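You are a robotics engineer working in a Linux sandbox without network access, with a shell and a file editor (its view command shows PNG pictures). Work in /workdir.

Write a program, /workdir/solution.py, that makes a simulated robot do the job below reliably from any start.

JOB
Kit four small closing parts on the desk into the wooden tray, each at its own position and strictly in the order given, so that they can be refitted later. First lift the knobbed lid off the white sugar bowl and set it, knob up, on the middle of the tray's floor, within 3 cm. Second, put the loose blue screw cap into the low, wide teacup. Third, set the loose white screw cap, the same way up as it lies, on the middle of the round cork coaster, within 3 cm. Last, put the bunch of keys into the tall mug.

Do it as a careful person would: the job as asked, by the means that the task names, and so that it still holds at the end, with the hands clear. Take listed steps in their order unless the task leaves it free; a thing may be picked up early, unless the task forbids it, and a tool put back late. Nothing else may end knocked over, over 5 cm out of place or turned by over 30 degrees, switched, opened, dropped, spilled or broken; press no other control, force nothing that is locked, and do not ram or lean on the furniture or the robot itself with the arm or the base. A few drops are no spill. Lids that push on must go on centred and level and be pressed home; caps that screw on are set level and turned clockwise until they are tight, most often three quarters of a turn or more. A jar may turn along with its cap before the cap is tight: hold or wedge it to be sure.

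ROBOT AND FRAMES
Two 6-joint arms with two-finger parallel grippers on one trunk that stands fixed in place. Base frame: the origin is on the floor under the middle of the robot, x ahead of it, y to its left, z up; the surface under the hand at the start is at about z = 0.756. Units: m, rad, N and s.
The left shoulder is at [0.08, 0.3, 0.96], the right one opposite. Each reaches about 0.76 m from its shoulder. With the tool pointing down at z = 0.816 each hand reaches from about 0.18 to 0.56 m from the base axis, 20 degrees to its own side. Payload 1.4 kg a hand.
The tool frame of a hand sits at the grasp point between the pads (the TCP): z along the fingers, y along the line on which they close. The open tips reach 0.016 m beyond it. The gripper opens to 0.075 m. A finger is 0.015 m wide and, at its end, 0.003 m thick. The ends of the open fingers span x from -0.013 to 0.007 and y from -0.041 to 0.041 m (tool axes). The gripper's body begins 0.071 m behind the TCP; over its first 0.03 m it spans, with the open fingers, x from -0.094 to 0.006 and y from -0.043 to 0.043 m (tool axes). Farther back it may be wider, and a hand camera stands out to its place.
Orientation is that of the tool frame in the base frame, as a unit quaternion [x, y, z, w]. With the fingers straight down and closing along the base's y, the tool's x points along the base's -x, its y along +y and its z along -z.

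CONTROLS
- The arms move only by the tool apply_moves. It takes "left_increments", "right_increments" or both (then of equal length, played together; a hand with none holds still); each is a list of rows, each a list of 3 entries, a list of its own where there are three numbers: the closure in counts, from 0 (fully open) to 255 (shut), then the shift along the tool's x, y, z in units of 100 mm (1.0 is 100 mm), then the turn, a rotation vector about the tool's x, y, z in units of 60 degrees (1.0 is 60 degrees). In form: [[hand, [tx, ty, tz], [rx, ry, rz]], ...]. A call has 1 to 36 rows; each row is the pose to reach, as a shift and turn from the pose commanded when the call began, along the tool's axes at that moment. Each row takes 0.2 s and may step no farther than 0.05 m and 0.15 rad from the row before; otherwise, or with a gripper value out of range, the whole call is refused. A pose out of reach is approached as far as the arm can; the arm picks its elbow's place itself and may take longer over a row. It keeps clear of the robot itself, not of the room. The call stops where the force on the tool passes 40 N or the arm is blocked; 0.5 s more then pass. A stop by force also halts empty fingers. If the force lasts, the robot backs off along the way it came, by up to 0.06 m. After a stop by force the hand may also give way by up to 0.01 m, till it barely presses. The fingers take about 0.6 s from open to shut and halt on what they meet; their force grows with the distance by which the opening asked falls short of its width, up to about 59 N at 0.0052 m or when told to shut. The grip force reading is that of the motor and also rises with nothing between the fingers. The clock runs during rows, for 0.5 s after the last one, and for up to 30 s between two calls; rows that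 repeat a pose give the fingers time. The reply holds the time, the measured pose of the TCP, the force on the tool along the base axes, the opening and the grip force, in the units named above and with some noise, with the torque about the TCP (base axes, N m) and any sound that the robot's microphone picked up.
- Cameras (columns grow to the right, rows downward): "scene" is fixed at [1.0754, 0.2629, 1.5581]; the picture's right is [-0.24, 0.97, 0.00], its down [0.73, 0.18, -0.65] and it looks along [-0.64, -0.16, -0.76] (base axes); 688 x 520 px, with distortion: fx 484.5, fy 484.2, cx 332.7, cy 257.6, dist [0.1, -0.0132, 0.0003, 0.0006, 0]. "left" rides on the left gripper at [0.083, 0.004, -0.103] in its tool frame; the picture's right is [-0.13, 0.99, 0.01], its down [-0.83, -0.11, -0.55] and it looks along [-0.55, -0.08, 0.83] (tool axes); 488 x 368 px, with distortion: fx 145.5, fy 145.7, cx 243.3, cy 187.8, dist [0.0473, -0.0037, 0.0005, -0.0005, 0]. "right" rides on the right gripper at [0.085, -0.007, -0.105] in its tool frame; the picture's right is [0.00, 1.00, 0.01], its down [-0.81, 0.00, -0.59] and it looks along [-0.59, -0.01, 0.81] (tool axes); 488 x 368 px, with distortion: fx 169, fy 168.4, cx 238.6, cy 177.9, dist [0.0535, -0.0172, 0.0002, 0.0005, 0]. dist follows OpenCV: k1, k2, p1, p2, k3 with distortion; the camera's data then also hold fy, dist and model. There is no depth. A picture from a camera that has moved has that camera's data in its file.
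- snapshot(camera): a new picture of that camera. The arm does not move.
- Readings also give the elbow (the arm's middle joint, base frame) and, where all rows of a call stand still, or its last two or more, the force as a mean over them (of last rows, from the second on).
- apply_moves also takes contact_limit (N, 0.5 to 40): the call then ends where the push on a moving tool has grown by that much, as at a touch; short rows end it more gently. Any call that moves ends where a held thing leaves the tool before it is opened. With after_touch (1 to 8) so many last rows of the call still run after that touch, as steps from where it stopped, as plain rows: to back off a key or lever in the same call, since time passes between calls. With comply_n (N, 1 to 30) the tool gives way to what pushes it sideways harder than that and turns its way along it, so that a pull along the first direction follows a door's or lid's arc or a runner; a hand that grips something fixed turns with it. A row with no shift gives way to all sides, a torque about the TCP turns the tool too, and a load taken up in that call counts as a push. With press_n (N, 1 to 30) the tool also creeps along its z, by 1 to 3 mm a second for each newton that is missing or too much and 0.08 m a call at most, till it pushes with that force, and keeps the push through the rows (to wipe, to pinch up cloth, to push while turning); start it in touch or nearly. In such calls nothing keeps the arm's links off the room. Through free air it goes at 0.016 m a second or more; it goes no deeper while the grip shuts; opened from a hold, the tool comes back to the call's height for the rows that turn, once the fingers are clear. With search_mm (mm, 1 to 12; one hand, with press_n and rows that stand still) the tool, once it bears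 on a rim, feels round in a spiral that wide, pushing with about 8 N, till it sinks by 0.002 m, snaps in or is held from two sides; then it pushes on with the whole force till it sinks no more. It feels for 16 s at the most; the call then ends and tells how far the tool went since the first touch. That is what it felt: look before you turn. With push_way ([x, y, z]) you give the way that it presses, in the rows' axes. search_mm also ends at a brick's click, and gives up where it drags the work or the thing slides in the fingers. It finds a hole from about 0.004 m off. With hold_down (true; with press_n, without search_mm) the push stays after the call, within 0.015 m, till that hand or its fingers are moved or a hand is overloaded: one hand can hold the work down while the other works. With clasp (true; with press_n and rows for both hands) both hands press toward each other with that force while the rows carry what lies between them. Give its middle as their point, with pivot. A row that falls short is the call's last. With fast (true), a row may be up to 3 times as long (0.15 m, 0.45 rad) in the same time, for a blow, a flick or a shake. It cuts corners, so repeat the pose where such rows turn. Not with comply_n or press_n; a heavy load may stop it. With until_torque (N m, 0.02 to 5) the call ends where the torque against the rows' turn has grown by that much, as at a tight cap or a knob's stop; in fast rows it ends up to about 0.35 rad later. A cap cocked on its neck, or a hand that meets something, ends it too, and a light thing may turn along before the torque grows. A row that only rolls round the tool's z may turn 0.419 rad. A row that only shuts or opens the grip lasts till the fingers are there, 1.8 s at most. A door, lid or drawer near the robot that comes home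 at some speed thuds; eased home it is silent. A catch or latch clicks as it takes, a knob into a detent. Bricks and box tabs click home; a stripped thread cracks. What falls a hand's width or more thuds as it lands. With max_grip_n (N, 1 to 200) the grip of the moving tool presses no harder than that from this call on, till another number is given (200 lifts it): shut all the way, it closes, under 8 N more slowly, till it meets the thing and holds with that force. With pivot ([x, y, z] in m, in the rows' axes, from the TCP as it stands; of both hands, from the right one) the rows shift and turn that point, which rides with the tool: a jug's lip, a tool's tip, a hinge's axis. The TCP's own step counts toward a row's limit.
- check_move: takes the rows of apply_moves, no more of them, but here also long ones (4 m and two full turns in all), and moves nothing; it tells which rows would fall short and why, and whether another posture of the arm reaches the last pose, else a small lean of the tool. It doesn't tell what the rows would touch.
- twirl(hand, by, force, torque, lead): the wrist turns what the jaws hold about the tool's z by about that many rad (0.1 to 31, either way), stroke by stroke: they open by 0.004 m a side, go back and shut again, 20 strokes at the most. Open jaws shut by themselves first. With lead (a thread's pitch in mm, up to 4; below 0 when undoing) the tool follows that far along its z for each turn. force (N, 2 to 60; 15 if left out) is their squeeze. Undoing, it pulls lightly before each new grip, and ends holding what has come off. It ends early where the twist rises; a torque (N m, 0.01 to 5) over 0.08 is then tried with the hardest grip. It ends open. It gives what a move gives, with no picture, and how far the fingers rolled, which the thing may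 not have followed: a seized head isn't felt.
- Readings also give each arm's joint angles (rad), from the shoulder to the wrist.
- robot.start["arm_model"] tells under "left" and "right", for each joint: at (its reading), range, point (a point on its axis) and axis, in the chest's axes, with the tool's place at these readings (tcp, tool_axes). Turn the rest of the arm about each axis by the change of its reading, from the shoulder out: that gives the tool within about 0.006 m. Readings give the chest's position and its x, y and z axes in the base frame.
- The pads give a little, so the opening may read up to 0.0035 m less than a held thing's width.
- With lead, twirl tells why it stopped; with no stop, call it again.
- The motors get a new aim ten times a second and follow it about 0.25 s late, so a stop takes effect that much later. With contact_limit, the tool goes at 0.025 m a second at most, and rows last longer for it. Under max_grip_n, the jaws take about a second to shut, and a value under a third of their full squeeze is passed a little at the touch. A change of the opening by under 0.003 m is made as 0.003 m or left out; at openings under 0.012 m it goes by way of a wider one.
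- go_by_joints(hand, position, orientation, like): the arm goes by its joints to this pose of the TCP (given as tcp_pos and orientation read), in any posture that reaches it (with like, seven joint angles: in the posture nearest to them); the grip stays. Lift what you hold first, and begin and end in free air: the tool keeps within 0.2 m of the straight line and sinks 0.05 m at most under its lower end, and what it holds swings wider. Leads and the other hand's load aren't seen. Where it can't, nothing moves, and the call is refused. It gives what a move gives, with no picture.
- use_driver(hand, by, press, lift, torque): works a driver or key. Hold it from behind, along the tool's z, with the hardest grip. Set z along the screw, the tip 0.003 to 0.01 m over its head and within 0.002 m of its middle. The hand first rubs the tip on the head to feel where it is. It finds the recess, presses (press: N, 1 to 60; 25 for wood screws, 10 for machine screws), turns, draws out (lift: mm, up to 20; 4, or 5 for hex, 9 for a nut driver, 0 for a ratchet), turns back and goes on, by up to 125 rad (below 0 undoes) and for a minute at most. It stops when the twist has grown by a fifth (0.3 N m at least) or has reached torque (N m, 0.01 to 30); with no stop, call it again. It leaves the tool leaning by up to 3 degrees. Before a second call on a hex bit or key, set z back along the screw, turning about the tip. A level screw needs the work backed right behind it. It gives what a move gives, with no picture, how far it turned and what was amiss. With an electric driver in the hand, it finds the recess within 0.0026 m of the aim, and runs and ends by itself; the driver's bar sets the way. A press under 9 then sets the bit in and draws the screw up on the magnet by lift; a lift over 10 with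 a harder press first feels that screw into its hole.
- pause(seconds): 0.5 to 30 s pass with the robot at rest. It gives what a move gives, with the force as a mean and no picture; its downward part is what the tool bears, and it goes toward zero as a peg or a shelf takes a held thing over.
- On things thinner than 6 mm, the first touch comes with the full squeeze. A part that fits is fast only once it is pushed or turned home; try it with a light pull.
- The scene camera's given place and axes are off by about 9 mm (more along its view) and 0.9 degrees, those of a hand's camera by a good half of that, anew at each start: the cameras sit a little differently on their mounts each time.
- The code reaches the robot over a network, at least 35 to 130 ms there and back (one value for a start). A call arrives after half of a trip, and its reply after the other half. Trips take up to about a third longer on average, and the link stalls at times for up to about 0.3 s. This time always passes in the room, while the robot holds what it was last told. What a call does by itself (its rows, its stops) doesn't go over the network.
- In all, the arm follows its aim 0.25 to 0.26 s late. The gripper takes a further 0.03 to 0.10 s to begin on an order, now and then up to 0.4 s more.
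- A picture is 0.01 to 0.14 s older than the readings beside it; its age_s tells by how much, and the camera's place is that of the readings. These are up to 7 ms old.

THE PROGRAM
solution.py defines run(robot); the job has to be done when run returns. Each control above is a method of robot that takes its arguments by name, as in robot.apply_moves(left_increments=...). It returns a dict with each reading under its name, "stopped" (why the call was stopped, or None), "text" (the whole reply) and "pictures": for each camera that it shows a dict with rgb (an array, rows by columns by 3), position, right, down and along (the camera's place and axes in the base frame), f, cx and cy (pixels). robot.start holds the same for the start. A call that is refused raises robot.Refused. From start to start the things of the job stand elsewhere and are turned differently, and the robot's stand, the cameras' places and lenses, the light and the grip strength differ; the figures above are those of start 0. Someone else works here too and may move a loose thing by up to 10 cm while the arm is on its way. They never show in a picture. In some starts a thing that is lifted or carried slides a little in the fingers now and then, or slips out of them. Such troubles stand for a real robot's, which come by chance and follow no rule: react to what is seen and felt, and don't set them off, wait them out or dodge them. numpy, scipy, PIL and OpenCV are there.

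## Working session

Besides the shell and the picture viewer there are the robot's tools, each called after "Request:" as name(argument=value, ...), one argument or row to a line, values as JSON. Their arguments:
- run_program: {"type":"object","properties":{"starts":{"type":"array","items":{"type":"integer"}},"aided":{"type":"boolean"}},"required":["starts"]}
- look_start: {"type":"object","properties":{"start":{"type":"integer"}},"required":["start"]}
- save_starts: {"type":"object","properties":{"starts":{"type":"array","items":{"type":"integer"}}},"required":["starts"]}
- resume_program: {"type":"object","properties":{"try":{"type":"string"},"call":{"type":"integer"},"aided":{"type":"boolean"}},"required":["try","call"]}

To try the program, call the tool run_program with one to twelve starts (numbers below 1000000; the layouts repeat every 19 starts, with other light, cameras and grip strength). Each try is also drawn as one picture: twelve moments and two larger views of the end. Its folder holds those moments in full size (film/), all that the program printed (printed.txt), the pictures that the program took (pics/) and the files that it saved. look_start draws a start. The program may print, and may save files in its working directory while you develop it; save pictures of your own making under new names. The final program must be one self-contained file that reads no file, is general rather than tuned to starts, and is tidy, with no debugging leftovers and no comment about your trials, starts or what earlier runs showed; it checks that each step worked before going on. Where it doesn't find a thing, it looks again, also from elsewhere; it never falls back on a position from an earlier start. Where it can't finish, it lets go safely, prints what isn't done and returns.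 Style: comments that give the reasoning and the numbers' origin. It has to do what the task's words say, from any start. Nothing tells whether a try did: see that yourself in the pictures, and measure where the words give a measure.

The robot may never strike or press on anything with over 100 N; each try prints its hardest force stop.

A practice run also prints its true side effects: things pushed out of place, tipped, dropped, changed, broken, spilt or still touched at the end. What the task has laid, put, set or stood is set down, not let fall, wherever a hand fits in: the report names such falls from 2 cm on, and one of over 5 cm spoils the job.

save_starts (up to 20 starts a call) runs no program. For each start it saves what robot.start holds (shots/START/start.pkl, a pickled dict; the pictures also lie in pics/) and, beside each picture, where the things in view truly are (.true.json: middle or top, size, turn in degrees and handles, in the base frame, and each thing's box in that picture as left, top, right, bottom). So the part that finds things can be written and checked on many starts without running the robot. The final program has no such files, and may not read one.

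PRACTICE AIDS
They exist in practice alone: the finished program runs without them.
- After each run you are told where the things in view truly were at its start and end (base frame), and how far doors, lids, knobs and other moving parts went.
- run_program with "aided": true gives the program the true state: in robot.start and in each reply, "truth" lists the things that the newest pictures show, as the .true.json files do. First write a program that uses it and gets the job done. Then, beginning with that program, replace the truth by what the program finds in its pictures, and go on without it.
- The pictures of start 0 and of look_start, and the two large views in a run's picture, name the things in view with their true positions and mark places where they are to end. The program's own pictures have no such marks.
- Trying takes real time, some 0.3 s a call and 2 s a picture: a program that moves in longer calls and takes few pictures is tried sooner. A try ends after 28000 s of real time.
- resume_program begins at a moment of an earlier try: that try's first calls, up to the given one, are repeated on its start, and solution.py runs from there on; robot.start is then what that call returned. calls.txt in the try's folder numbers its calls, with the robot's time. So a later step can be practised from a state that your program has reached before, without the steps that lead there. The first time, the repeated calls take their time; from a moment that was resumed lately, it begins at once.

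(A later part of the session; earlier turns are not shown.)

```bash
cd /workdir && sed -n 520,1130p final.py
```

```text
        bent = tool_pose(side, joints + sag(joints) + self[side + " joints"])
        error = difference(bent, tool_pose(side, joints))
        return nudged(read, error + self[side + " arm"] + self[side + " play"])

    def read_tool(self, side, true):
        """What the tool has to read in order to be truly at that pose."""
        read = true
        for _ in range(2):
            read = nudged(read, difference(true, self.true_tool(side, read)))
        return read


def gradient(image, blur=0.7):
    image = cv2.GaussianBlur(image.astype(np.float32), (0, 0), blur)
    return np.dstack([cv2.Sobel(image, -1, 1, 0), cv2.Sobel(image, -1, 0, 1)]) / 8


class View:
    """One picture with its lens. A hand's picture also has its side, read tool pose and mount."""

    def __init__(self, picture):
        self.rgb = np.ascontiguousarray(picture["rgb"], np.uint8)
        axes = np.array([picture["right"], picture["down"], picture["along"]], float).T
        self.given = pose(rotation(rotation_vector(axes)), picture["position"])
        self.focal = np.array([picture["f"], picture.get("fy", picture["f"])])
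        self.centre = np.array([picture["cx"], picture["cy"]])
        self.distortion = picture.get("dist", np.zeros(5))
        self.side = self.tool = self.mount = None
        self.covered = np.zeros(self.rgb.shape[:2], np.uint8)   # by the robot itself
        # Wood stands out from the desk in green; china and both caps from either in blue.
        self.gradients = [gradient(self.rgb[..., 1]), gradient(self.rgb[..., 2])]

    def blocks(self):
        """The blocks of the belief on which this camera's pose depends."""
        if self.side is None:
            return ["scene"]
        return [f"{self.side} {part}" for part in ("joints", "arm", "seat", "play")]

    def camera(self, belief):
        if self.side is None:
            return nudged(self.given, belief["scene"])
        seat = nudged(np.eye(4), belief[self.side + " seat"])
        return belief.true_tool(self.side, self.tool) @ seat @ self.mount

    def project(self, camera, points):
        local = (points - camera[:3, 3]) @ camera[:3, :3]
        x, y = np.moveaxis(local[..., :2] / np.maximum(local[..., 2:], 0.002), -1, 0)
        k1, k2, p1, p2, k3 = self.distortion
        r2 = np.minimum(x * x + y * y, 4)   # the lens model holds only as far as the picture goes
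        radial = 1 + r2 * (k1 + r2 * (k2 + r2 * k3))
        skew = np.clip(2 * (p1 * y + p2 * x), -0.01, 0.01)
        return np.stack([x * (radial + skew) + p2 * r2,
                         y * (radial + skew) + p1 * r2], -1) * self.focal + self.centre

    def shows(self, pixels):
        """Which pixels (a 2-D array of them) lie in the picture and not behind the robot."""
        inside = ((pixels > 2) & (pixels < np.array(self.rgb.shape[1::-1]) - 3)).all(-1)
        return inside & (sample(self.covered, pixels, cv2.INTER_NEAREST) == 0)

    def cover(self, camera, corners):
        points = fill(corners, 0.05)
        points = points[unit(points - camera[:3, 3]) @ camera[:3, 2] > 0.15]
        if len(points) > 2:
            hull = cv2.convexHull(self.project(camera, points).astype(np.int32))
            cv2.fillConvexPoly(self.covered, hull, 1)
            cv2.polylines(self.covered, [hull], True, 1, 7)

    def edge_normals(self, camera, points, dark):
        """Pixels of outline points, and the picture's directions across to their darker sides."""
        pixels = self.project(camera, points)
        along = np.cross(dark, unit(points - camera[:3, 3]))
        along = unit(self.project(camera, points + 1e-4 * along) - pixels)
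        return pixels, np.c_[-along[:, 1], along[:, 0]]

    def from_above(self, belief, points, relief=None):
        """The picture's colours at a grid of points, and which of them it really shows."""
        camera = self.camera(belief)
        pixels = self.project(camera, points)
        shown = self.shows(pixels)
        if relief is not None:
            shown &= ~relief.hides(points, camera[:3, 3])
        return sample(self.rgb, pixels), shown


def nearest_edges(slopes, pixels, normals, reach):
    """Along each normal: the offset (px) of the likeliest fall in brightness, and its weight."""
    steps = np.arange(-int(5 * reach + 2), int(5 * reach + 2) + 1) * 0.5
    fall = -(sample(slopes, pixels[:, None] + normals[:, None] * steps[:, None])
             * normals[:, None]).sum(-1)
    fall = cv2.GaussianBlur(fall, (5, 1), 1.0)
    before, here, after = fall[:, :-2], fall[:, 1:-1], fall[:, 2:]
    peaks = here * ((here > before) & (here >= after) & (here > 2))   # grain stays under 2 a pixel
    best = np.arange(len(pixels)), (peaks * np.exp(-0.5 * (steps[1:-1] / reach) ** 2)).argmax(1)
    between = 0.25 * (before - after)[best] / np.minimum((before - 2 * here + after)[best], -1e-6)
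    return steps[1:-1][best[1]] + np.clip(between, -0.5, 0.5), np.clip(peaks[best] / 10, 0, 1)


def robust_step(jacobian, offsets, weights, reach, information, strayed):
    """A Gauss-Newton step with Cauchy weights, under a prior from which the fit has strayed."""
    step = np.zeros(len(strayed))
    for _ in range(4):
        weight = weights / (1 + ((offsets - jacobian @ step) / (0.4 * reach)) ** 2)
        total = information + jacobian.T @ (jacobian * weight[:, None])
        step = np.linalg.solve(total, jacobian.T @ (weight * offsets) - information @ strayed)
    return step, total


class Outlines:
    """The outline points of some things that a view should show, and their fit to its edges."""

    def __init__(self, belief, view, names, relief):
        self.view, self.names = view, list(names)
        self.blocks = self.names + view.blocks() + ["desk"]
        eye = view.camera(belief)[:3, 3]
        points, dark, self.totals = [], [], []
        for name in self.names:
            frame = thing_pose(belief, name)
            edges = SHAPES[name].outline(apply(inv(frame), eye))
            own, across = (np.vstack(part) for part in zip(*edges))
            free = ~relief.hides(apply(frame, own)[None], eye, name)[0] if len(own) else []
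            points.append(own[free])
            dark.append(across[free])
            self.totals.append(len(own))
        self.owner = np.repeat(np.arange(len(points)), [len(p) for p in points])
        self.channel = np.array([name != "tray" for name in self.names], int)[self.owner]
        self.points, self.dark = points, dark

    def _placed(self, belief):
        frames = [thing_pose(belief, name) for name in self.names]
        return (np.vstack([apply(f, p) for f, p in zip(frames, self.points)]),
                np.vstack([d @ f[:3, :3].T for f, d in zip(frames, self.dark)]))

    def match(self, belief, reach):
        """Normals, offsets to the edges found and their weights, and which points are in view."""
        pixels, normals = self.view.edge_normals(self.view.camera(belief), *self._placed(belief))
        offsets, weights, shown = np.zeros((3, len(pixels)))
        for channel in np.unique(self.channel):
            use = self.channel == channel
            shown[use] = self.view.shows(pixels[None, use])[0]
            offsets[use], weights[use] = nearest_edges(self.view.gradients[channel], pixels[use],
                                                       normals[use], reach)
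        return normals, offsets - EDGE_BIAS_PX, weights * shown, shown > 0

    def support(self, belief):
        """For each thing: points on an edge, points in view, and points in all."""
        _, offsets, weights, shown = self.match(belief, 1.5)
        hits = np.minimum(2 * weights, 1) * np.exp(-(offsets / 1.2) ** 2)
        return {name: (hits[self.owner == k].sum(), shown[self.owner == k].sum(), self.totals[k])
                for k, name in enumerate(self.names)}

    def jacobian(self, belief, blocks):
        """How the points' pixels move with each number in these blocks of the belief."""
        camera, points = self.view.camera(belief), self._placed(belief)[0]
        pixels = self.view.project(camera, points)
        result = np.zeros(pixels.shape + belief.mean.shape)
        for name in blocks:
            for slot in belief.slots[name]:
                other = belief.with_mean(belief.mean + 1e-6 * (np.arange(len(belief.mean)) == slot))
                if name in (*SHAPES, "desk"):
                    moved = self.view.project(camera, self._placed(other)[0])
                else:
                    moved = self.view.project(self.view.camera(other), points)
                result[..., slot] = (moved - pixels) / 1e-6
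        return result

    def fit(self, prior, mean, reaches, blocks=None):
        """The prior belief updated by the edges near the outlines, starting the search at mean.

        With blocks, only those are fitted and all else is taken as it stands.
        """
        free = np.concatenate([prior.slots[name] for name in blocks or prior.slots])
        information = inv(prior.cov[np.ix_(free, free)])
        belief = copy.deepcopy(prior.with_mean(mean))
        moves = self.jacobian(belief, blocks or self.blocks)[..., free]
        for reach in reaches:
            normals, offsets, weights, _ = self.match(belief, reach)
            step, total = robust_step(np.einsum("na,nad->nd", normals, moves), offsets, weights,
                                      reach, information, (belief.mean - prior.mean)[free])
            belief.mean[free] += step
        if blocks is None:
            belief.cov = inv(total)
            belief.cov = (belief.cov + belief.cov.T) / 2
        return belief

    def guesses(self, belief):
        """Means from which to start a fit: the belief's own and, if that may be many pixels off,
        the best of a random search along the six ways in which the picture is least certain."""
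        pixels, normals = self.view.edge_normals(self.view.camera(belief), *self._placed(belief))
        use = self.view.shows(pixels[None])[0]
        root = np.linalg.cholesky(belief.cov)
        moves = self.jacobian(belief, self.blocks)[use] @ root
        if use.sum() < 20 or np.sqrt((moves ** 2).sum((1, 2)).mean()) < 3:
            return [belief.mean]
        ways = np.linalg.svd(moves.reshape(-1, len(root)), full_matrices=False)[2][:6]
        moves = (moves @ ways.T).reshape(-1, 6).astype(np.float32)
        sector = np.round(np.arctan2(normals[use, 1], normals[use, 0]) * 6 / np.pi) % 12
        group = (12 * self.channel[use] + sector).astype(int)
        random = np.random.default_rng(0)
        best = np.zeros((1, 6))
        for spread, slack, keep in ((1.2, 6, 60), (0.4, 3, 30), (0.15, 2, 10), (0.06, 1, 2)):
            draws = best[random.integers(len(best), size=4000)]
            draws = draws + spread * random.standard_normal(draws.shape)
            tried = pixels[use] + (draws @ moves.T).reshape(len(draws), -1, 2)
            score = -0.5 * (draws ** 2).sum(1)
            for g in np.unique(group):
                nearness = self._edge_map(g // 12, g % 12 * np.pi / 6, slack)
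                score += sample(nearness, tried[:, group == g], cv2.INTER_NEAREST).sum(1)
            best = draws[np.argsort(-score)[:keep]]
        return [belief.mean] + list(belief.mean + best @ ways @ root.T)

    def _edge_map(self, channel, angle, slack):
        """Near 1 within slack pixels of an edge that gets darker in that direction."""
        slopes = self.view.gradients[channel]
        fall = -(slopes @ np.array([np.cos(angle), np.sin(angle)], np.float32))
        aside = abs(slopes @ np.array([-np.sin(angle), np.cos(angle)], np.float32))
        strength = np.clip((fall - 1.5 * aside - 1.5) / 6, 0, 1) * (self.view.covered == 0)
        return cv2.GaussianBlur(cv2.dilate(strength, disc(slack)), (0, 0), 0.7 * slack)


def is_confirmed(hits, shown, total):
    """Whether enough of an outline is in view, and half of that lies on edges."""
    return shown >= 0.4 * total and hits >= max(0.5 * shown, 5)


def register(belief, view):
    """The belief updated by a view and the things that it confirms; None if nothing fits."""
    names = [name for name in SHAPES if name in belief.found and SHAPES[name].outline]
    outlines = Outlines(belief, view, names, Relief(belief))
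    if len(outlines.owner) < 20:
        return None
    fits = [outlines.fit(belief, mean, (4, 3, 2, 1.5)) for mean in outlines.guesses(belief)]
    rough = max(fits, key=lambda fit: sum(hits for hits, _, _ in outlines.support(fit).values()))
    # A thing that is no longer where it was must not pull the fit toward stray edges.
    support = {name: count for name, count in outlines.support(rough).items()
               if count[0] > 0.35 * count[1]}
    if sum(hits for hits, _, _ in support.values()) < 20:
        return None
    outlines = Outlines(rough, view, support, Relief(rough))
    result = outlines.fit(belief, rough.mean, (1.5, 1.2))
    support = outlines.support(result)
    return result, {name for name in support if name == "tray" or is_confirmed(*support[name])}


def fit_mount(views, mount):
    """A hand camera's true pose in tool axes, from the open fingers' outline; None if unclear.

    In the mean of several views the fingers stay sharp while the room behind them blurs.
    """
    view = views[0]
    grey = np.mean([v.rgb.mean(2) for v in views], 0)
    points, dark = (np.vstack(part) for part in zip(*finger_outline(FULL_GAP, mount[:3, 3])))
    spread = np.array([0.006] * 3 + [0.006] * 3)   # given: a good half of 0.9 degrees and 9 mm
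    shifts = np.column_stack(combinations(*[np.arange(-14, 15) * 0.0015] * 3))
    normals = view.edge_normals(mount, points, dark)[1]
    tried = view.project(mount, points - shifts[:, None])
    fall = -(sample(gradient(grey, 1.5), tried) * normals).sum(-1)
    change = np.r_[0, 0, 0, shifts[np.clip(fall, -2, 5).sum(1).argmax()]]
    slopes = 2 * gradient(grey)   # the fingers are dim, and the mean has little grain
    for reach in (3, 2, 1.5, 1, 1):
        pixels, normals = view.edge_normals(nudged(mount, change), points, dark)
        offsets, weights = nearest_edges(slopes, pixels, normals, reach)
        moves = [(view.project(nudged(mount, change + 1e-6 * way), points) - pixels) / 1e-6
                 for way in np.eye(6)]
        change += robust_step((np.array(moves) * normals).sum(-1).T, offsets - EDGE_BIAS_PX,
                              4 * weights, reach, np.diag(spread ** -2.0), change)[0]
    on_edge = (weights > 0) & (abs(offsets - EDGE_BIAS_PX) < 0.8)
    return nudged(mount, change) if on_edge.mean() > 0.7 else None


# ------------------------------------------------------------------------------------- finding

SEARCH_MARGIN = 0.25   # parts lie within 0.1 of the tray, and may be moved or roll farther


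def peaks(score, count, apart):
    """Rows and columns of the highest scores, at least that many cells apart."""
    rows, columns = np.nonzero((score == cv2.dilate(score, disc(apart))) & (score > 0))
    order = np.argsort(-score[rows, columns])[:count]
< truncated lines 279-334 >
...ight(belief["desk"][0] + rise + height))
    slopes = gradient(rgb[..., 2], 1.0)
    slopes *= (shown / (norm(slopes, axis=-1) + 3))[..., None]
    places = Grid((0, 0), radius + 0.008, grid.cell).places
    # A cup's rim is a thin bright ring, so it has a second edge toward the shaded inside.
    edges = [(0.003, 1), (-0.003, -0.7)] if name in CUPS else [(0.001, 1)]
    ring = sum(weight * np.exp(-0.5 * ((norm(places, axis=-1) - radius - offset) / 0.0015) ** 2)
               for offset, weight in edges)
    kernel = (-unit(places) * (ring / abs(ring).sum())[..., None]).astype(np.float32)
    score = sum(cv2.filter2D(slopes[..., k], -1, kernel[..., k]) for k in (0, 1))
    coloured = has_colour(name, rgb).astype(np.float32)
    score *= smooth_over(coloured, shown, 0.4 * radius / grid.cell) > 0.6
    score *= (score > 0.2) & (beyond_tray(belief, grid.places) < SEARCH_MARGIN)
    return [grid.places[cell] for cell in peaks(score, 6, 5)]


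def is_taken(belief, view, name, others):
    """Whether the thing's rim, as the view sees it, is really the rim of one of the others."""
    eye = view.camera(belief)[:3, 3]
    ray = apply(thing_pose(belief, name), SHAPES[name].rim[1] * Z) - eye
    for other in others:
        if SHAPES[other].rim:
            middle = apply(thing_pose(belief, other), SHAPES[other].rim[1] * Z)
            if norm(eye + ray * (middle[2] - eye[2]) / ray[2] - middle) < SHAPES[other].rim[0]:
                return True
    return False


def has_face(belief, view, name):
    """Whether what lies inside a fitted rim is shaded as that thing is."""
    radius, height = SHAPES[name].rim
    inwards = (0.001, 0.002, 0.003, 0.008) if name == "lid" else (0.005, 0.008, 0.011)
    rings = [circle(radius - inward, height, 36) for inward in inwards]
    rgb, shown = view.from_above(belief, apply(thing_pose(belief, name), rings))
    grey = rgb.mean(2)[:, shown.all(0)] + 1
    if name in CUPS or grey.size == 0:
        return name in CUPS
    if name == "lid":
        # Inside its rim the lid keeps 0.9 of its brightness; the open bowl, as wide, keeps 0.6.
        return np.median(grey[-1] / grey[:-1].max(0)) > 0.85
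    # A cap's flat top is even within 0.05; spoons and crumpled paper vary by 0.4 or more.
    return np.ptp(np.quantile(grey, [0.1, 0.9])) < 0.25 * np.median(grey)


def find_round(belief, view, name, confirmed):
    """The best fit of a round thing's whole outline: its quality and its numbers, or None."""
    relief = Relief(belief, without=set(SHAPES) - confirmed)
    starts = [(place, float(floor_rise(belief, place)))
              for place in rim_candidates(belief, view, name, TRAY_FLOOR / 2)]
    if name == "lid":
        starts += [(place, LID_SEAT) for place in rim_candidates(belief, view, name, LID_SEAT)
                   if beyond_tray(belief, place) > 0]
    # A cap's small outline is easily matched by chance, so nearly all of it has to lie on edges.
    least = {"white cap": 0.88, "blue cap": 0.75}.get(name, 0.6)
    # Glare can bleach the blue cap but not tint the white one, so a blue sighting overrules.
    rivals = confirmed - {"white cap"} if name == "blue cap" else confirmed
    fits = []
    for place, rise in starts:
        names = [name, "bowl"] if rise == LID_SEAT else [name]
        if name == "lid" and "bowl" not in (*names, *belief.found):
            continue   # until the bowl has been seen, the lid is looked for on it
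        trial = copy.deepcopy(belief)
        for part in names:
            trial.place(part, trial[name] if part == "bowl" else place, rise * (part == name))
            reaches = (4, 3, 2, 1.5) if part == name else (1.5,)
            trial = Outlines(trial, view, [part], relief).fit(trial, trial.mean, reaches, [part])
        support = Outlines(trial, view, names, relief).support(trial)
        hits, shown, _ = np.sum(list(support.values()), 0)
        size_error = abs(trial[name][4] - 1)
        if (is_confirmed(*support[name]) and hits > least * shown and size_error < 0.1
                and has_face(trial, view, name) and not is_taken(trial, view, name, rivals)):
            # On its bowl the lid looks much like a larger one on the desk behind: favour the bowl.
            seated = "bowl" in belief.found & set(names) and norm(place - belief["bowl"][:2]) < 0.02
            fits.append((hits / (shown + 10) - 2 * size_error + 0.2 * seated, trial[name]))
    return max(fits, key=lambda fit: fit[0], default=None)


def floor_view(belief, view, grid, name):
    """The bare desk and tray floor from above, where the view shows them steeply enough."""
    bare = copy.copy(belief)
    bare.found = belief.found - {name}
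    relief = Relief(bare)
    thickness = SHAPES[name].top[1][0]
    points = grid.at_height(relief.desk + floor_rise(bare, grid.places) + 0.6 * thickness)
    rgb, shown = view.from_above(belief, points, relief)
    shown &= sample(relief.height, relief.grid.cells(points)) < points[..., 2]
    shown &= unit(view.camera(belief)[:3, 3] - points)[..., 2] > 0.45
    shown &= beyond_tray(belief, grid.places) < SEARCH_MARGIN
    return rgb, cv2.erode(shown.astype(np.uint8), disc(round(0.004 / grid.cell))) > 0


def find_coaster(belief, view):
    """The coaster's place, or None. Cork has the tray's colour, but is speckled."""
    grid = Grid(belief["tray"], 0.3, 0.002)
    rgb, shown = floor_view(belief, view, grid, "coaster")
    red, green, blue = np.moveaxis(cv2.GaussianBlur(rgb.astype(np.float32), (0, 0), 1.5), -1, 0)
    shown &= beyond_tray(belief, grid.places) < 0
    shown &= cv2.erode(((red > 1.3 * blue + 10) & (red > green)).astype(np.uint8), disc(2)) > 0
    if not shown.any():
        return None
    # Speckle is the contrast in the weakest direction: wood grain and edges have only one.
    gx, gy = np.moveaxis(gradient(np.cbrt(rgb[..., 1:].mean(2)), 0.5), -1, 0)
    xx, xy, yy = (smooth_over(product, shown, 1.5) for product in (gx * gx, gx * gy, gy * gy))
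    speckle = np.sqrt(np.maximum((xx + yy) / 2 - np.hypot((xx - yy) / 2, xy), 1e-6))
    # Cork has about four times the speckle of wood, which covers most of the floor.
    cork = np.clip(speckle / np.quantile(speckle[shown], 0.35) - 2.5, -1, 1) * shown
    window = norm(Grid((0, 0), 0.06, grid.cell).places, axis=-1) < COASTER_RADIUS + 0.005
    score = cv2.filter2D(cork.astype(np.float32), -1, (window / window.sum()).astype(np.float32))
    cell = np.unravel_index(score.argmax(), score.shape)
    if score[cell] > 0.5:
        return grid.places[cell]
    # A glimpse past the hand is enough to tell that it still lies where it did.
    if score[cell] > 0.15 and "coaster" in belief.found:
        if norm(grid.places[cell] - belief["coaster"][:2]) < 0.012:
            return belief["coaster"][:2]
    return None


def keys_template(cell, yaw, mirrored):
    """The keys' look from above in the three measures of KEY_LOOKS, and a round window."""
    per_mm, half = 2, 44
    image = np.zeros((2 * half * per_mm + 1,) * 2 + (3,), np.float32)

    def cells(points):
        points = np.array(points) * [1, -1 if mirrored else 1]
        return np.round((points + half) * per_mm).astype(np.int32)

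    middle, radius = KEY_RING
    cv2.circle(image, cells(middle).tolist(), round(radius * per_mm), KEY_LOOKS["steel"], 2)
    for look, blades in KEY_BLADES.items():
        cv2.polylines(image, cells(blades), False, KEY_LOOKS[look], 8 * per_mm)
    for look, corners in KEY_HEADS.items():
        cv2.fillPoly(image, [cells(corners)], KEY_LOOKS[look])
    places = Grid((0, 0), (half - 2) / 1000, cell).places
    image = sample(cv2.GaussianBlur(image, (0, 0), 600 * cell * per_mm),
                   (1000 * places @ about(Z, yaw)[:2, :2] + half) * per_mm)
    window = (norm(places, axis=-1) < (half - 2) / 1000).astype(np.float32)
    image = (image - image[window > 0].mean(0)) * window[..., None]
    return image / np.sqrt((image ** 2).sum((0, 1))), window


def small_blue_patches(rgb, cell):
    """Where blue shows in patches that are no larger than the keys."""
    blue = (rgb[..., 2] + 12.0 > 1.16 * (rgb[..., 0] + 12.0)).astype(np.uint8)
    _, labels, stats, _ = cv2.connectedComponentsWithStats(blue)
    return blue * (stats[labels, cv2.CC_STAT_AREA] * cell ** 2 < 0.05 ** 2)


def match_keys(belief, view, grid, yaws):
    """The best correlation of the keys' look, either face up, with the view: score, place, yaw."""
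    rgb, shown = floor_view(belief, view, grid, "keys")
    filled = np.where(shown[..., None], rgb, smooth_over(rgb, shown, 0.015 / grid.cell))
    ground = cv2.medianBlur(filled.astype(np.uint8), 2 * round(0.04 / grid.cell) + 1)
    floor = np.float32(12)   # keeps the grain of dark pixels out of the ratios
    red, green, blue = np.moveaxis(np.log((rgb + floor) / (ground + floor)), -1, 0)
    looks = [np.clip(look, -limit, limit) * shown
             for look, limit in ((blue - red, 1.2), (green - red, 0.6), (green, 0.8))]
    window = keys_template(grid.cell, 0, False)[1]
    # The small constant keeps a blank patch of wood from correlating by its grain alone.
    scales = [np.sqrt(np.maximum(cv2.filter2D(look ** 2, -1, window)
                                 - cv2.filter2D(look, -1, window) ** 2 / window.sum(), 0)
                      + 0.03 ** 2 * window.sum()) for look in looks]
    on_tray = beyond_tray(belief, grid.places) < 0
    # The blue cover on one key tells them from other shiny things; at least 5 x 5 mm of it show.
    blue_cells = cv2.filter2D(small_blue_patches(rgb, grid.cell) * shown, cv2.CV_32F, window)
    has_cover = blue_cells * grid.cell ** 2 > 0.005 ** 2
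    best = (-1,)
    for yaw, mirrored in itertools.product(yaws, (False, True)):
        template = keys_template(grid.cell, yaw, mirrored)[0]
        cool, grey, bright = (cv2.filter2D(looks[k], -1, template[..., k]) / scales[k]
                              for k in range(3))
        # Metal is brighter than the dark desk, but no brighter than the tray.
        score = np.where(on_tray, (cool + grey) / 2, (cool + grey + bright) / 3) * has_cover
        cell = np.unravel_index(score.argmax(), score.shape)
        if score[cell] > best[0]:
            best = score[cell], grid.places[cell], yaw
    return best


def find_keys(belief, view):
    """The keys' place and yaw, or None."""
    # The keys score about 0.75, less beside a glare; a bottle with a blue label reaches 0.56.
    grids = [(Grid(belief["tray"], TRAY_HALF[0] + SEARCH_MARGIN, 0.002), 0.62)]
    if "keys" in belief.found:
        grids.insert(0, (Grid(belief["keys"], 0.08, 0.002), 0.5))
    for grid, least in grids:
        _, place, yaw = match_keys(belief, view, grid, np.radians(np.arange(0, 360, 12)))
        score, *found = match_keys(belief, view, Grid(place, 0.07, 0.001),
                                   yaw + np.radians(np.arange(-12, 13, 2)))
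        if score > least:
            return found
    return None


def lies_in_cup(belief, view, name, cup):
    """Whether a part shows through a cup's mouth: the cap as 7 x 7 mm that are bluer than the
    china, the keys as thin streaks that are darker against it than its own shading ever gets."""
    radius, height = SHAPES[cup].rim
    middle = apply(thing_pose(belief, cup), height * Z)
    grid = Grid(middle, radius, 0.001)
    rgb, shown = view.from_above(belief, grid.at_height(middle[2]))
    shown &= norm(grid.places - middle[:2], axis=-1) < radius - 0.006
    if not shown.any():
        return False
    if name == "blue cap":
        tint = blueness(rgb[shown])
        return (tint > max(np.median(tint) + 0.13, 0.07)).sum() > 50
    grey = cv2.GaussianBlur(rgb.mean(2), (0, 0), 1) + 8
    return (shown & (grey < 0.72 * cv2.morphologyEx(grey, cv2.MORPH_CLOSE, disc(7)))).sum() > 5


class Sight:
    """All that the pictures have told so far."""

    def __init__(self):
        self.belief = Belief()

    def take_in(self, view, wanted):
        """Update the belief by a view, search it for the wanted things that aren't where they
        were, and return the names of the things that it shows."""
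        if view.side:
            self.belief.reset(view.side + " play", np.zeros(6), HAND_PLAY)
        for name in self.belief.found:   # anything may have been nudged since the last picture
            self.belief.loosen(name, [0.0003, 0.0003, 0, 0.0005, 0])
        result = register(self.belief, view) if "tray" in self.belief.found else None
        if view.side is None and (result is None or "tray" not in result[1]):
            tray = find_tray(self.belief, view)
            if tray is not None:
                self.belief.place("tray", tray[0], 0, tray[1])
                result = register(self.belief, view)
        if result is None:
            if view.side is None:
                return set()
            result = self.belief, set()   # the arm's readings alone place a hand's camera
        if self._search_round(view, *result, wanted):
            result = register(self.belief, view) or result
        self.belief, seen = result
        return seen | self._search_flat(view, wanted)

    def _search_round(self, view, fitted, confirmed, wanted):
        """Find the missing round things, the clearest first, since their rims look alike."""
        confirmed = set(confirmed)
        missing = [name for name in SHAPES if name in wanted - confirmed and SHAPES[name].rim]
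        any_found = False
        while missing:
            fits = {name: fit for name in missing
                    if (fit := find_round(fitted, view, name, confirmed))}
            missing = sorted(fits, key=lambda name: -fits[name][0])
            if missing:
                name = missing.pop(0)
                numbers = fits[name][1]
                on_bowl = name == "lid" and numbers[2] > LID_SEAT / 2
                rise = LID_SEAT if on_bowl else float(floor_rise(fitted, numbers))
                fitted.place(name, numbers, rise)
                if on_bowl:
                    fitted.place("bowl", numbers, 0)
                confirmed.add(name)
                self.belief, any_found = fitted, True
        return any_found

    def _search_flat(self, view, wanted):
        seen = set()
        if "coaster" in wanted and (place := find_coaster(self.belief, view)) is not None:
            self.belief.place("coaster", place, TRAY_FLOOR)
            seen.add("coaster")
        if "keys" in wanted and (keys := find_keys(self.belief, view)) is not None:
            place, yaw = keys
            self.belief.place("keys", place, float(floor_rise(self.belief, place)), yaw)
            seen.add("keys")
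        return seen


# ------------------------------------------------------------------------------------ planning

# goal:    where it belongs, and slack: how far from the goal's middle it may be set.
# hull:    its lowest outer points.
# pinches: spots (x, y) by which it can be held, each with the pads' direction if that isn't free.
# width:   how wide it is there, and spare: how much wider the jaws may be on the way down.
```

```bash
cd /workdir && cat src/p5_planning.py src/p6_moving.py
```

```text
# ------------------------------------------------------------------------------------ planning

# goal:    where it belongs, and slack: how far from the goal's middle it may be set.
# hull:    its lowest outer points.
# pinches: spots (x, y) by which it can be held, each with the pads' direction if that isn't free.
# width:   how wide it is there, and spare: how much wider the jaws may be on the way down.
# band:    the heights from the fingertips up to the top of what they pinch.
# force:   the squeeze; thin caps give under a hard one.
Part = namedtuple("Part", "goal slack hull pinches width spare band force")
CAP_HULL = np.vstack([circle(CAP_RADIUS, 0, 12), circle(CAP_RADIUS, CAP_HEIGHT, 12)])
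LID_HULL = np.vstack([circle(0.039, 0.006, 24), circle(0.031, 0, 24)])
MIDDLE = [((0, 0), None)]
# Only the two upper blades have parallel edges that stand clear of the desk; on the stepped heads
# the fingers would climb. Either blade can be taken from both ends.
BLADES = [(spot, angle + end) for end in (0, np.pi)
          for spot, angle in (((0.025, 0.0005), 0), ((0.019, 0.0245), np.radians(35)))]
PARTS = {
    "lid": Part("tray", 0.02, LID_HULL, MIDDLE, KNOB_WIDTH, 0.018, (0.022, 0.037), 40),
    "blue cap": Part("teacup", 0.016, CAP_HULL, MIDDLE, 0.032, 0.018, (0.002, CAP_HEIGHT), 22),
    "white cap": Part("coaster", 0.018, CAP_HULL, MIDDLE, 0.032, 0.018, (0.002, CAP_HEIGHT), 22),
    "keys": Part("mug", 0.009, KEY_HULL, BLADES, 0.008, 0.011, (-0.001, 0.003), 30),
}
HOVER = 0.045        # how high over its grip or release the hand stops to look
LOOK_GAP = 0.05      # wide enough for the camera to see a whole part between the fingers
LET_GO = 0.005       # how much wider than a part the jaws open to free it
LEAST_REACH = 0.003  # room to the arm's limits that a pose needs, for the last corrections
FAIR_COST = 3.0      # under this, carrying a part straight to its goal is good enough
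STOPOVER_COST = 1.0  # what setting a part down on the way has to save
MARGINS = np.array([0.002, 0.004, 0.006, 0.010, 0.016])

# A way to hold a part with level jaws: the tool leans toward the angle, in the part's frame.
Hold = namedtuple("Hold", "side spot angle lean")
Grip = namedtuple("Grip", "cost hold tool gap")
Release = namedtuple("Release", "cost tool hover")
Transfer = namedtuple("Transfer", "cost grip stopover")


class Obstacles:
    """The relief with all that else may be in a hand's way, padded by each of the margins."""

    def __init__(self, belief, without=()):
        relief = Relief(belief, without)
        self.grid, places = relief.grid, relief.grid.places
        height = relief.height

        def raise_to(where, level):
            height[where] = np.maximum(height[where], level)

        # The crossbar that carries the arms.
        raise_to((places[..., 0] < 0.17) & (abs(places[..., 1]) < 0.44), 0.87)
        # Glasses and the like aren't looked for: assume them behind the tray and well beside it.
        along, across = np.moveaxis(tray_coordinates(belief, places), -1, 0)
        behind = across * tray_coordinates(belief, (0, 0))[1] < 0
        beside = (abs(along) > TRAY_HALF[0] + 0.2) & (abs(across) < TRAY_HALF[1])
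        raise_to((behind & (beyond_tray(belief, places) > 0.02)) | beside, relief.desk + 0.12)
        # Nor are the cups' handles: they reach 0.037 beyond the rim and end 0.008 below it.
        for cup in belief.found & set(CUPS):
            radius, rim = SHAPES[cup].rim
            out = norm(places - belief[cup][:2], axis=-1) - radius
            top = apply(thing_pose(belief, cup), (rim - 0.008) * Z)[2]
            raise_to((out > 0) & (out < 0.037), top)
        self.padded = np.dstack([cv2.dilate(height, disc(round(margin / self.grid.cell)))
                                 for margin in MARGINS])

    def headroom(self, tools, points):
        """How far points that ride on each tool can sink, with each margin free beside them."""
        placed = apply(tools.astype(np.float32), points.astype(np.float32))
        cells = np.clip(self.grid.cells(placed) + 0.5, 0, len(self.padded) - 1).astype(int)
        return (placed[..., 2:] - self.padded[cells[..., 1], cells[..., 0]]).min(-2)

    def clearance(self, tools, points, touching=False):
        """The widest margin that is free all round; touching points need none underneath."""
        is_free = self.headroom(tools, points) > (-0.002 if touching else MARGINS)
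        return (MARGINS * is_free).max(-1)


def shortage(room, least, scale):
    """A cost of 1 at the least room that will do; it fades with more and is endless with less."""
    return np.where(room >= least, np.exp((least - np.maximum(room, least)) / scale), np.inf)


def spread_of(a, b):
    """How far poses lie apart, with a radian counted as 0.1 m."""
    return norm(difference(a, b) * np.repeat([0.1, 1], 3), axis=-1)


class Planner:
    """Chooses how to grip a part and how to let go of it. Costs of about 1 mark real risks."""

    def __init__(self, belief, name, arms):
        self.belief, self.name, self.part, self.arms = belief, name, PARTS[name], arms
        self.obstacles = Obstacles(belief, without=[name])
        self.thing = thing_pose(belief, name)
        self.place, self.yaw, self.size = self.thing[:3, 3], *belief[name][3:]

    def reach_cost(self, side, tools, hover):
        """Grows near the arm's limits, at the pose and above it, and a little with the way there,
        so that a hand that already hovers over a good pose keeps to it."""
        above = shifted(tools, np.multiply.outer(hover, Z))
        rooms = [solve_arm(side, self.belief.read_tool(side, poses))[1] for poses in (tools, above)]
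        away = spread_of(above, self.belief.true_tool(side, self.arms[side].read))
        return shortage(np.minimum(*rooms), LEAST_REACH, 0.008) + 0.3 * np.minimum(away / 0.03, 1)

    def tightness(self, side, tools, gap):
        """Grows as the hand nears other things; the fingers' place is known best."""
        fingers, rest = hand_points(gap, self.arms[side].mount)
        return (shortage(self.obstacles.clearance(tools, fingers, touching=True), 0.002, 0.002)
                + shortage(self.obstacles.clearance(tools, rest), 0.004, 0.004))

    def try_hold(self, hold, places, yaws):
        """Costs, tool poses and openings to take or leave the part at these places and yaws."""
        part, side, depth = self.part, hold.side, np.ptp(self.part.band)
        pad = fill(FINGER, 0.002) * [1, 0, 1] @ leaning(0, hold.lean).T
        lowest = pad[:, 2].min()
        pinch = [pad[pad[:, 2] < lowest + depth, 0].mean(), 0, lowest]
        headings = np.atleast_1d(yaws if hold.angle is None else yaws + hold.angle)
        spots = places + self.size * about(Z, yaws) @ [*hold.spot, part.band[0]]
        tools = pose(leaning(headings, hold.lean), spots - about(Z, headings) @ pinch)
        # A leaning finger stands on its corner: the lower the part, the less of it the pad meets.
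        costs = (self.reach_cost(side, tools, HOVER) + hold.lean ** 2 * 0.008 / depth
                 + 0.1 * (1 - np.cos(headings - heading_to(side, places))))
        gaps = np.full(len(tools), self.size * part.width + part.spare)
        if (near := np.isfinite(costs)).any():
            # Beside another thing the jaws may have to come down less widely open.
            least = self.size * part.width + 0.010
            wide = self.tightness(side, tools[near], gaps[0])
            narrow = self.tightness(side, tools[near], least) + 0.3
            costs[near] += np.minimum(wide, narrow)
            costs[near] += self.tightness(side, shifted(tools[near], HOVER * Z), LOOK_GAP)
            gaps[near] = np.where(narrow < wide, least, gaps[near])
        return costs, tools, gaps

    def grip(self, hold):
        """That hold on the part as it lies, from the best side if its angle is free; or None."""
        angles = np.radians(np.arange(-180, 180, 6)) if hold.angle is None else np.r_[hold.angle]
        costs, tools, gaps = self.try_hold(hold._replace(angle=angles), self.place, self.yaw)
        return cheapest(Grip(cost, hold._replace(angle=angle), tool, gap)
                        for cost, angle, tool, gap in zip(costs, angles, tools, gaps))

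    def release_poses(self, side, held):
        """Tool poses that bring the part over its goal, and how far each turns and rolls aside."""
        part, goal, is_keys = self.part, goal_of(self.belief, self.name), self.name == "keys"
        if part.goal in CUPS:
            turns, leans = np.arange(-60, 61, 15), np.arange(0, 86, 4)
        else:
            turns, leans = np.arange(-60, 61, 7.5), np.degrees(level_lean(held)) + [-6, -3, 0, 3, 6]
        rolls = np.arange(-30, 31, 15) if is_keys else 0
        turn, lean, roll = np.radians(combinations(turns, leans, rolls))
        axes = leaning(heading_to(side, goal) + turn, lean, roll)
        middle = apply(held, part.hull).mean(0)
        tools = pose(axes, goal + (0.07 if is_keys else 0.02) * Z - axes @ middle)
        possible = solve_arm(side, tools)[1] > -0.03   # the slack may still bring these in reach
        if is_keys:
            # Lying flat they span the mug, so they go in steeply and with their narrow end first.
            possible &= axes[:, 2] @ unit(held[:3, 0]) > 0.65
        return tools[possible], np.hypot(turn, roll)[possible]

    def landing_cost(self, heights, tilt):
        """The cost of letting go with the hull's points that high over the goal, and tilted so."""
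        if self.name == "keys":   # upright on the mug's floor, their middle is 0.035 high
            flatness = np.maximum(np.radians(65) - tilt, 0)
            return (heights.mean(1) - 0.06) / 0.03 + (flatness / 0.35) ** 2
        fall = heights.mean(1) - self.part.hull[:, 2].mean()
        if self.part.goal in CUPS:
            return (fall / 0.02) ** 2 + (tilt / 1.5) ** 2
        return np.where(fall < 0.015, (fall / 0.006) ** 2, np.inf) + (tilt / 0.2) ** 2

    def release(self, side, held):
        """The best pose in which to let go at the goal, with the part at pose held in the tool."""
        part, obstacles = self.part, self.obstacles
        goal, in_cup = goal_of(self.belief, self.name), part.goal in CUPS
        tools, aside = self.release_poses(side, held)
        if len(tools) == 0:
            return None
        # Each pose is tried on the goal's middle and on three rings within the slack.
        offsets = np.vstack([np.zeros(3), circle(0.4, 0, 6), circle(0.7, 0, 8), circle(1, 0, 8)])
        which, where = combinations(range(len(tools)), range(len(offsets)))
        offsets = offsets[where] @ about(Z, heading_to(side, goal)).T
        tools = shifted(tools[which], part.slack * offsets)
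        # Lower each until the part, the opened fingers or the rest of the hand would touch.
        hull = apply(held, part.hull)
        fingers, rest = hand_points(part.width + LET_GO, self.arms[side].mount)
        margin = 2 if self.name == "keys" else 0   # the keys' seat in the fingers is less certain
        sink = np.minimum(obstacles.headroom(tools, np.vstack([hull, fingers]))[:, margin],
                          obstacles.headroom(tools, rest)[:, 2] - MARGINS[2] - 1e-4)
        tools = shifted(tools, -sink[:, None] * Z)
        heights = apply(tools, hull)[..., 2] - goal[2]
        tilt = np.arccos(np.clip(tools[:, 2, :3] @ unit(held[:3, 2]), -1, 1))
        hover = np.full(len(tools), HOVER)
        if in_cup:
            hover = np.maximum(SHAPES[part.goal].rim[1] + 0.012 - heights.min(1), 0.02)
        cost = (self.landing_cost(heights, tilt) + self.reach_cost(side, tools, hover)
                + shortage(obstacles.clearance(tools, rest), 0.004, 0.004)
                + 0.1 * aside[which] ** 2 + (0.3 if in_cup else 0.8) * (offsets ** 2).sum(1))
        best = cost.argmin()
        return cheapest([Release(cost[best], tools[best], hover[best])])

    def free_places(self):
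        """The part's own place, and the bare ones in the tray and in the row of parts before it."""
        along, across = combinations(np.linspace(-0.15, 0.15, 7), (0.03, 0.09, 0.23))
        places = tray_places(self.belief, along, across)
        places[:, 2] += floor_rise(self.belief, places)
        footprint = np.vstack([circle(radius, 0, 16) for radius in (0.012, 0.036)])
        bare = self.obstacles.headroom(pose(np.eye(3), places), footprint)[:, -1] > -0.002
        return np.vstack([self.place, places[bare]])

    def transfer(self):
        """The grip that, with all that follows, costs least; None if there is none.

        With it comes a stopover if no one grip does well at both ends: the tool pose at which to
        set the part down, turned or nearer, for a better grip or for the other hand.
        """
        holds = [Hold(side, spot, angle, lean) for side in SIDES
                 for spot, angle in self.part.pinches for lean in np.radians(np.arange(0, 61, 5))]

        @functools.cache
        def release_cost(hold):
            tool = self.try_hold(hold, self.place, self.yaw)[1][0]
            release = self.release(hold.side, inv(tool) @ self.thing)
            return release.cost if release else np.inf

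        grips = {hold: grip for hold in holds if (grip := self.grip(hold))}
        direct = cheapest(Transfer(grip.cost + release_cost(hold), grip, None)
                          for hold, grip in grips.items())
        if not grips or direct and direct.cost < FAIR_COST:
            return direct
        places, yaws = self.free_places(), np.radians(np.arange(0, 360, 15))
        stands = np.repeat(places, len(yaws), 0), np.tile(yaws, len(places))
        tried = {hold: self.try_hold(hold, *stands) for hold in holds}
        onward = np.min([tried[hold][0] + release_cost(hold) for hold in holds], 0)
        if self.part.pinches is MIDDLE:   # a round part can be taken anew from any side
            onward = np.repeat(onward.reshape(len(places), -1).min(1), len(yaws))
        options = [direct]
        for hold, grip in grips.items():
            costs = grip.cost + tried[hold][0] + onward + STOPOVER_COST
            options.append(Transfer(costs.min(), grip, tried[hold][1][costs.argmin()]))
        return cheapest(options)


def level_lean(held):
    """The lean at which a part that sits at this pose in the tool is level."""
    return np.arctan2(-held[0, 2], -held[2, 2])


def cheapest(options):
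    return min((option for option in options if option and np.isfinite(option.cost)),
               key=lambda option: option.cost, default=None)


def goal_of(belief, name):
    """The middle of the surface on which a part is to end."""
    goal = PARTS[name].goal
    height = CUP_FLOOR if goal in CUPS else COASTER_HEIGHT if goal == "coaster" else TRAY_FLOOR
    return apply(thing_pose(belief, goal), height * Z)


# -------------------------------------------------------------------------------------- moving

ROW_SHIFT, ROW_TURN = 0.03, 0.12   # a calm pace, well inside a row's limits of 0.05 and 0.15
ROWS_PER_CALL = 36
LEAD_LIMIT = np.repeat([0.05, 0.016], 3)


class Setback(Exception):
    """Something didn't go as planned; the step may be tried again."""


def in_rows(way):
    """Poses along a way (a function of fractions from 0 to 1), one for each row."""
    for count in itertools.count(1):
        poses = way(np.linspace(0, 1, count + 1)[:, None])
        turn, shift = norm(difference(poses[1:], poses[:-1]).reshape(-1, 2, 3), axis=2).max(0)
        if turn <= ROW_TURN and shift <= ROW_SHIFT:
            return list(poses[1:])


def straight_way(a, b):
    return in_rows(lambda part: nudged(a, part * difference(b, a)))


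def joint_way(side, a, b):
    """The way on which all joints turn evenly; it never leaves their ranges."""
    start, end = solve_arm(side, a)[0], solve_arm(side, b)[0]
    return in_rows(lambda part: tool_pose(side, start + part * (end - start)))


def lowest_clear_way(side, start, end, is_clear):
    """Up, across and down again, no higher than needed: what slips then falls least far."""
    for rise in np.arange(0, 0.2, 0.015):
        level = min(start[2, 3], end[2, 3]) + rise
        stops = [start] + [shifted(p, max(level - p[2, 3], 0) * Z) for p in (start, end)] + [end]
        legs = [(a, b) for a, b in zip(stops, stops[1:]) if spread_of(a, b) > 0] or [(start, end)]
        way = np.array([start] + [p for a, b in legs for p in joint_way(side, a, b)])
        if is_clear(np.concatenate([way[1:], nudged(way[:-1], difference(way[1:], way[:-1]) / 2)])):
            break
    return list(way[1:])


class Arm:
    """One arm; poses are as it reads them."""

    def __init__(self, robot, side):
        self.robot, self.side, self.reply = robot, side, robot.start
        self.commanded = self.read   # rows count from here, not from where the arm has got to
        self.lead = np.zeros(6)      # how far the command has to run ahead, against friction
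        self.opening = FULL_GAP
        self.given_mount = self.mount = inv(self.read) @ View(robot.start["pictures"][side]).given
        self.calibrated = False

    @property
    def read(self):
        return pose(Rotation.from_quat(self.reply[self.side + "_orientation"]).as_matrix(),
                    self.reply[self.side + "_tcp_pos"])

    @property
    def gap(self):
        return self.reply[self.side + "_finger_gap"]

    def follow(self, poses, **options):
        counts = round(255 * (1 - self.opening / FULL_GAP))
        poses = straight_way(self.commanded, poses[0]) + poses[1:]
        # Far beyond its limits the arm would take another posture and sweep the desk on the way.
        if solve_arm(self.side, np.array(poses))[1].min() < -0.025:
            self.lead[:] = 0
            raise Setback(f"the {self.side} arm can't reach its pose")
        for first in range(0, len(poses), ROWS_PER_CALL):
            part = np.array(poses[first:first + ROWS_PER_CALL])
            rows = [[counts, (step[:3, 3] / 0.1).tolist(),
                     (rotation_vector(step[:3, :3]) / np.radians(60)).tolist()]
                    for step in inv(self.commanded) @ part]
            try:
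                self.reply = self.robot.apply_moves(**{self.side + "_increments": rows}, **options)
            except self.robot.Refused as refusal:
                raise Setback(f"a move of the {self.side} arm was refused: {refusal}") from refusal
            self.commanded = self.read if self.reply["stopped"] else part[-1]
            note("move", self, len(rows))
            if self.reply["stopped"]:
                self.lead[:] = 0
                raise Setback(f"the {self.side} arm was stopped: {self.reply['stopped']}")

    def travel(self, way):
        self.lead[:] = 0
        self.follow(way)

    def set_jaws(self, opening, rest_rows=1, **options):
        self.opening = min(opening, FULL_GAP)
        self.follow([self.commanded] * (1 + rest_rows), **options)

    def home_in(self, target, tries=1):
        """Go straight to a pose and make up for what friction holds back; gives the miss left."""
        for _ in range(tries):
            self.follow([nudged(target, self.lead)])
            miss = difference(target, self.read)
            if norm(miss[3:]) < 0.0012 and norm(miss[:3]) < 0.015:
                break
            # Friction accounts for about 0.006; the limit keeps a blocked hand's push light.
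            self.lead = np.clip(self.lead + miss, -LEAD_LIMIT, LEAD_LIMIT)
        return miss[3:]

    def lower_to(self, target):
        """Come down on a pose in shrinking stages, so that the last ones need no correction."""
        height = self.read[2, 3] - target[2, 3]
        for stage, tries in ((height, 3), (0.04, 2), (0.022, 3), (0.011, 2), (0.005, 1), (0, 2)):
            if stage <= height:
                miss = self.home_in(shifted(target, stage * Z), tries)
                note("stage", stage, miss)
                if miss[2] < -0.007 and self.home_in(shifted(target, stage * Z), 2)[2] < -0.007:
                    break   # more than friction holds it up
        return self.read[2, 3] - target[2, 3]

    def rise(self, height):
        """Straight up, as far as the joints allow."""
        way = [shifted(self.read, h * Z) for h in np.arange(0.008, height + 0.008, 0.008)]
        self.travel([self.read] + [p for p in way if solve_arm(self.side, p)[1] > -0.005])

    def blocks(self, belief):
        """Corners of the hand's and the links' blocks, as they truly stand."""
        tool = belief.true_tool(self.side, self.read)
        joints = arm_points(self.side, solve_arm(self.side, tool)[0])
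        aside = unit(np.cross(Z, joints[0] - ARM_AXIS[self.side]))
        beam = block([0, -0.04, -0.04], [1, 0.04, 0.04])
        links = [a + beam @ [b - a, aside, unit(np.cross(b - a, aside))]
                 for a, b in zip(joints, joints[1:])]
        hand = gripper_blocks(self.gap) + rear_blocks(self.mount)
        return links + [apply(tool, part) for part in hand]
```

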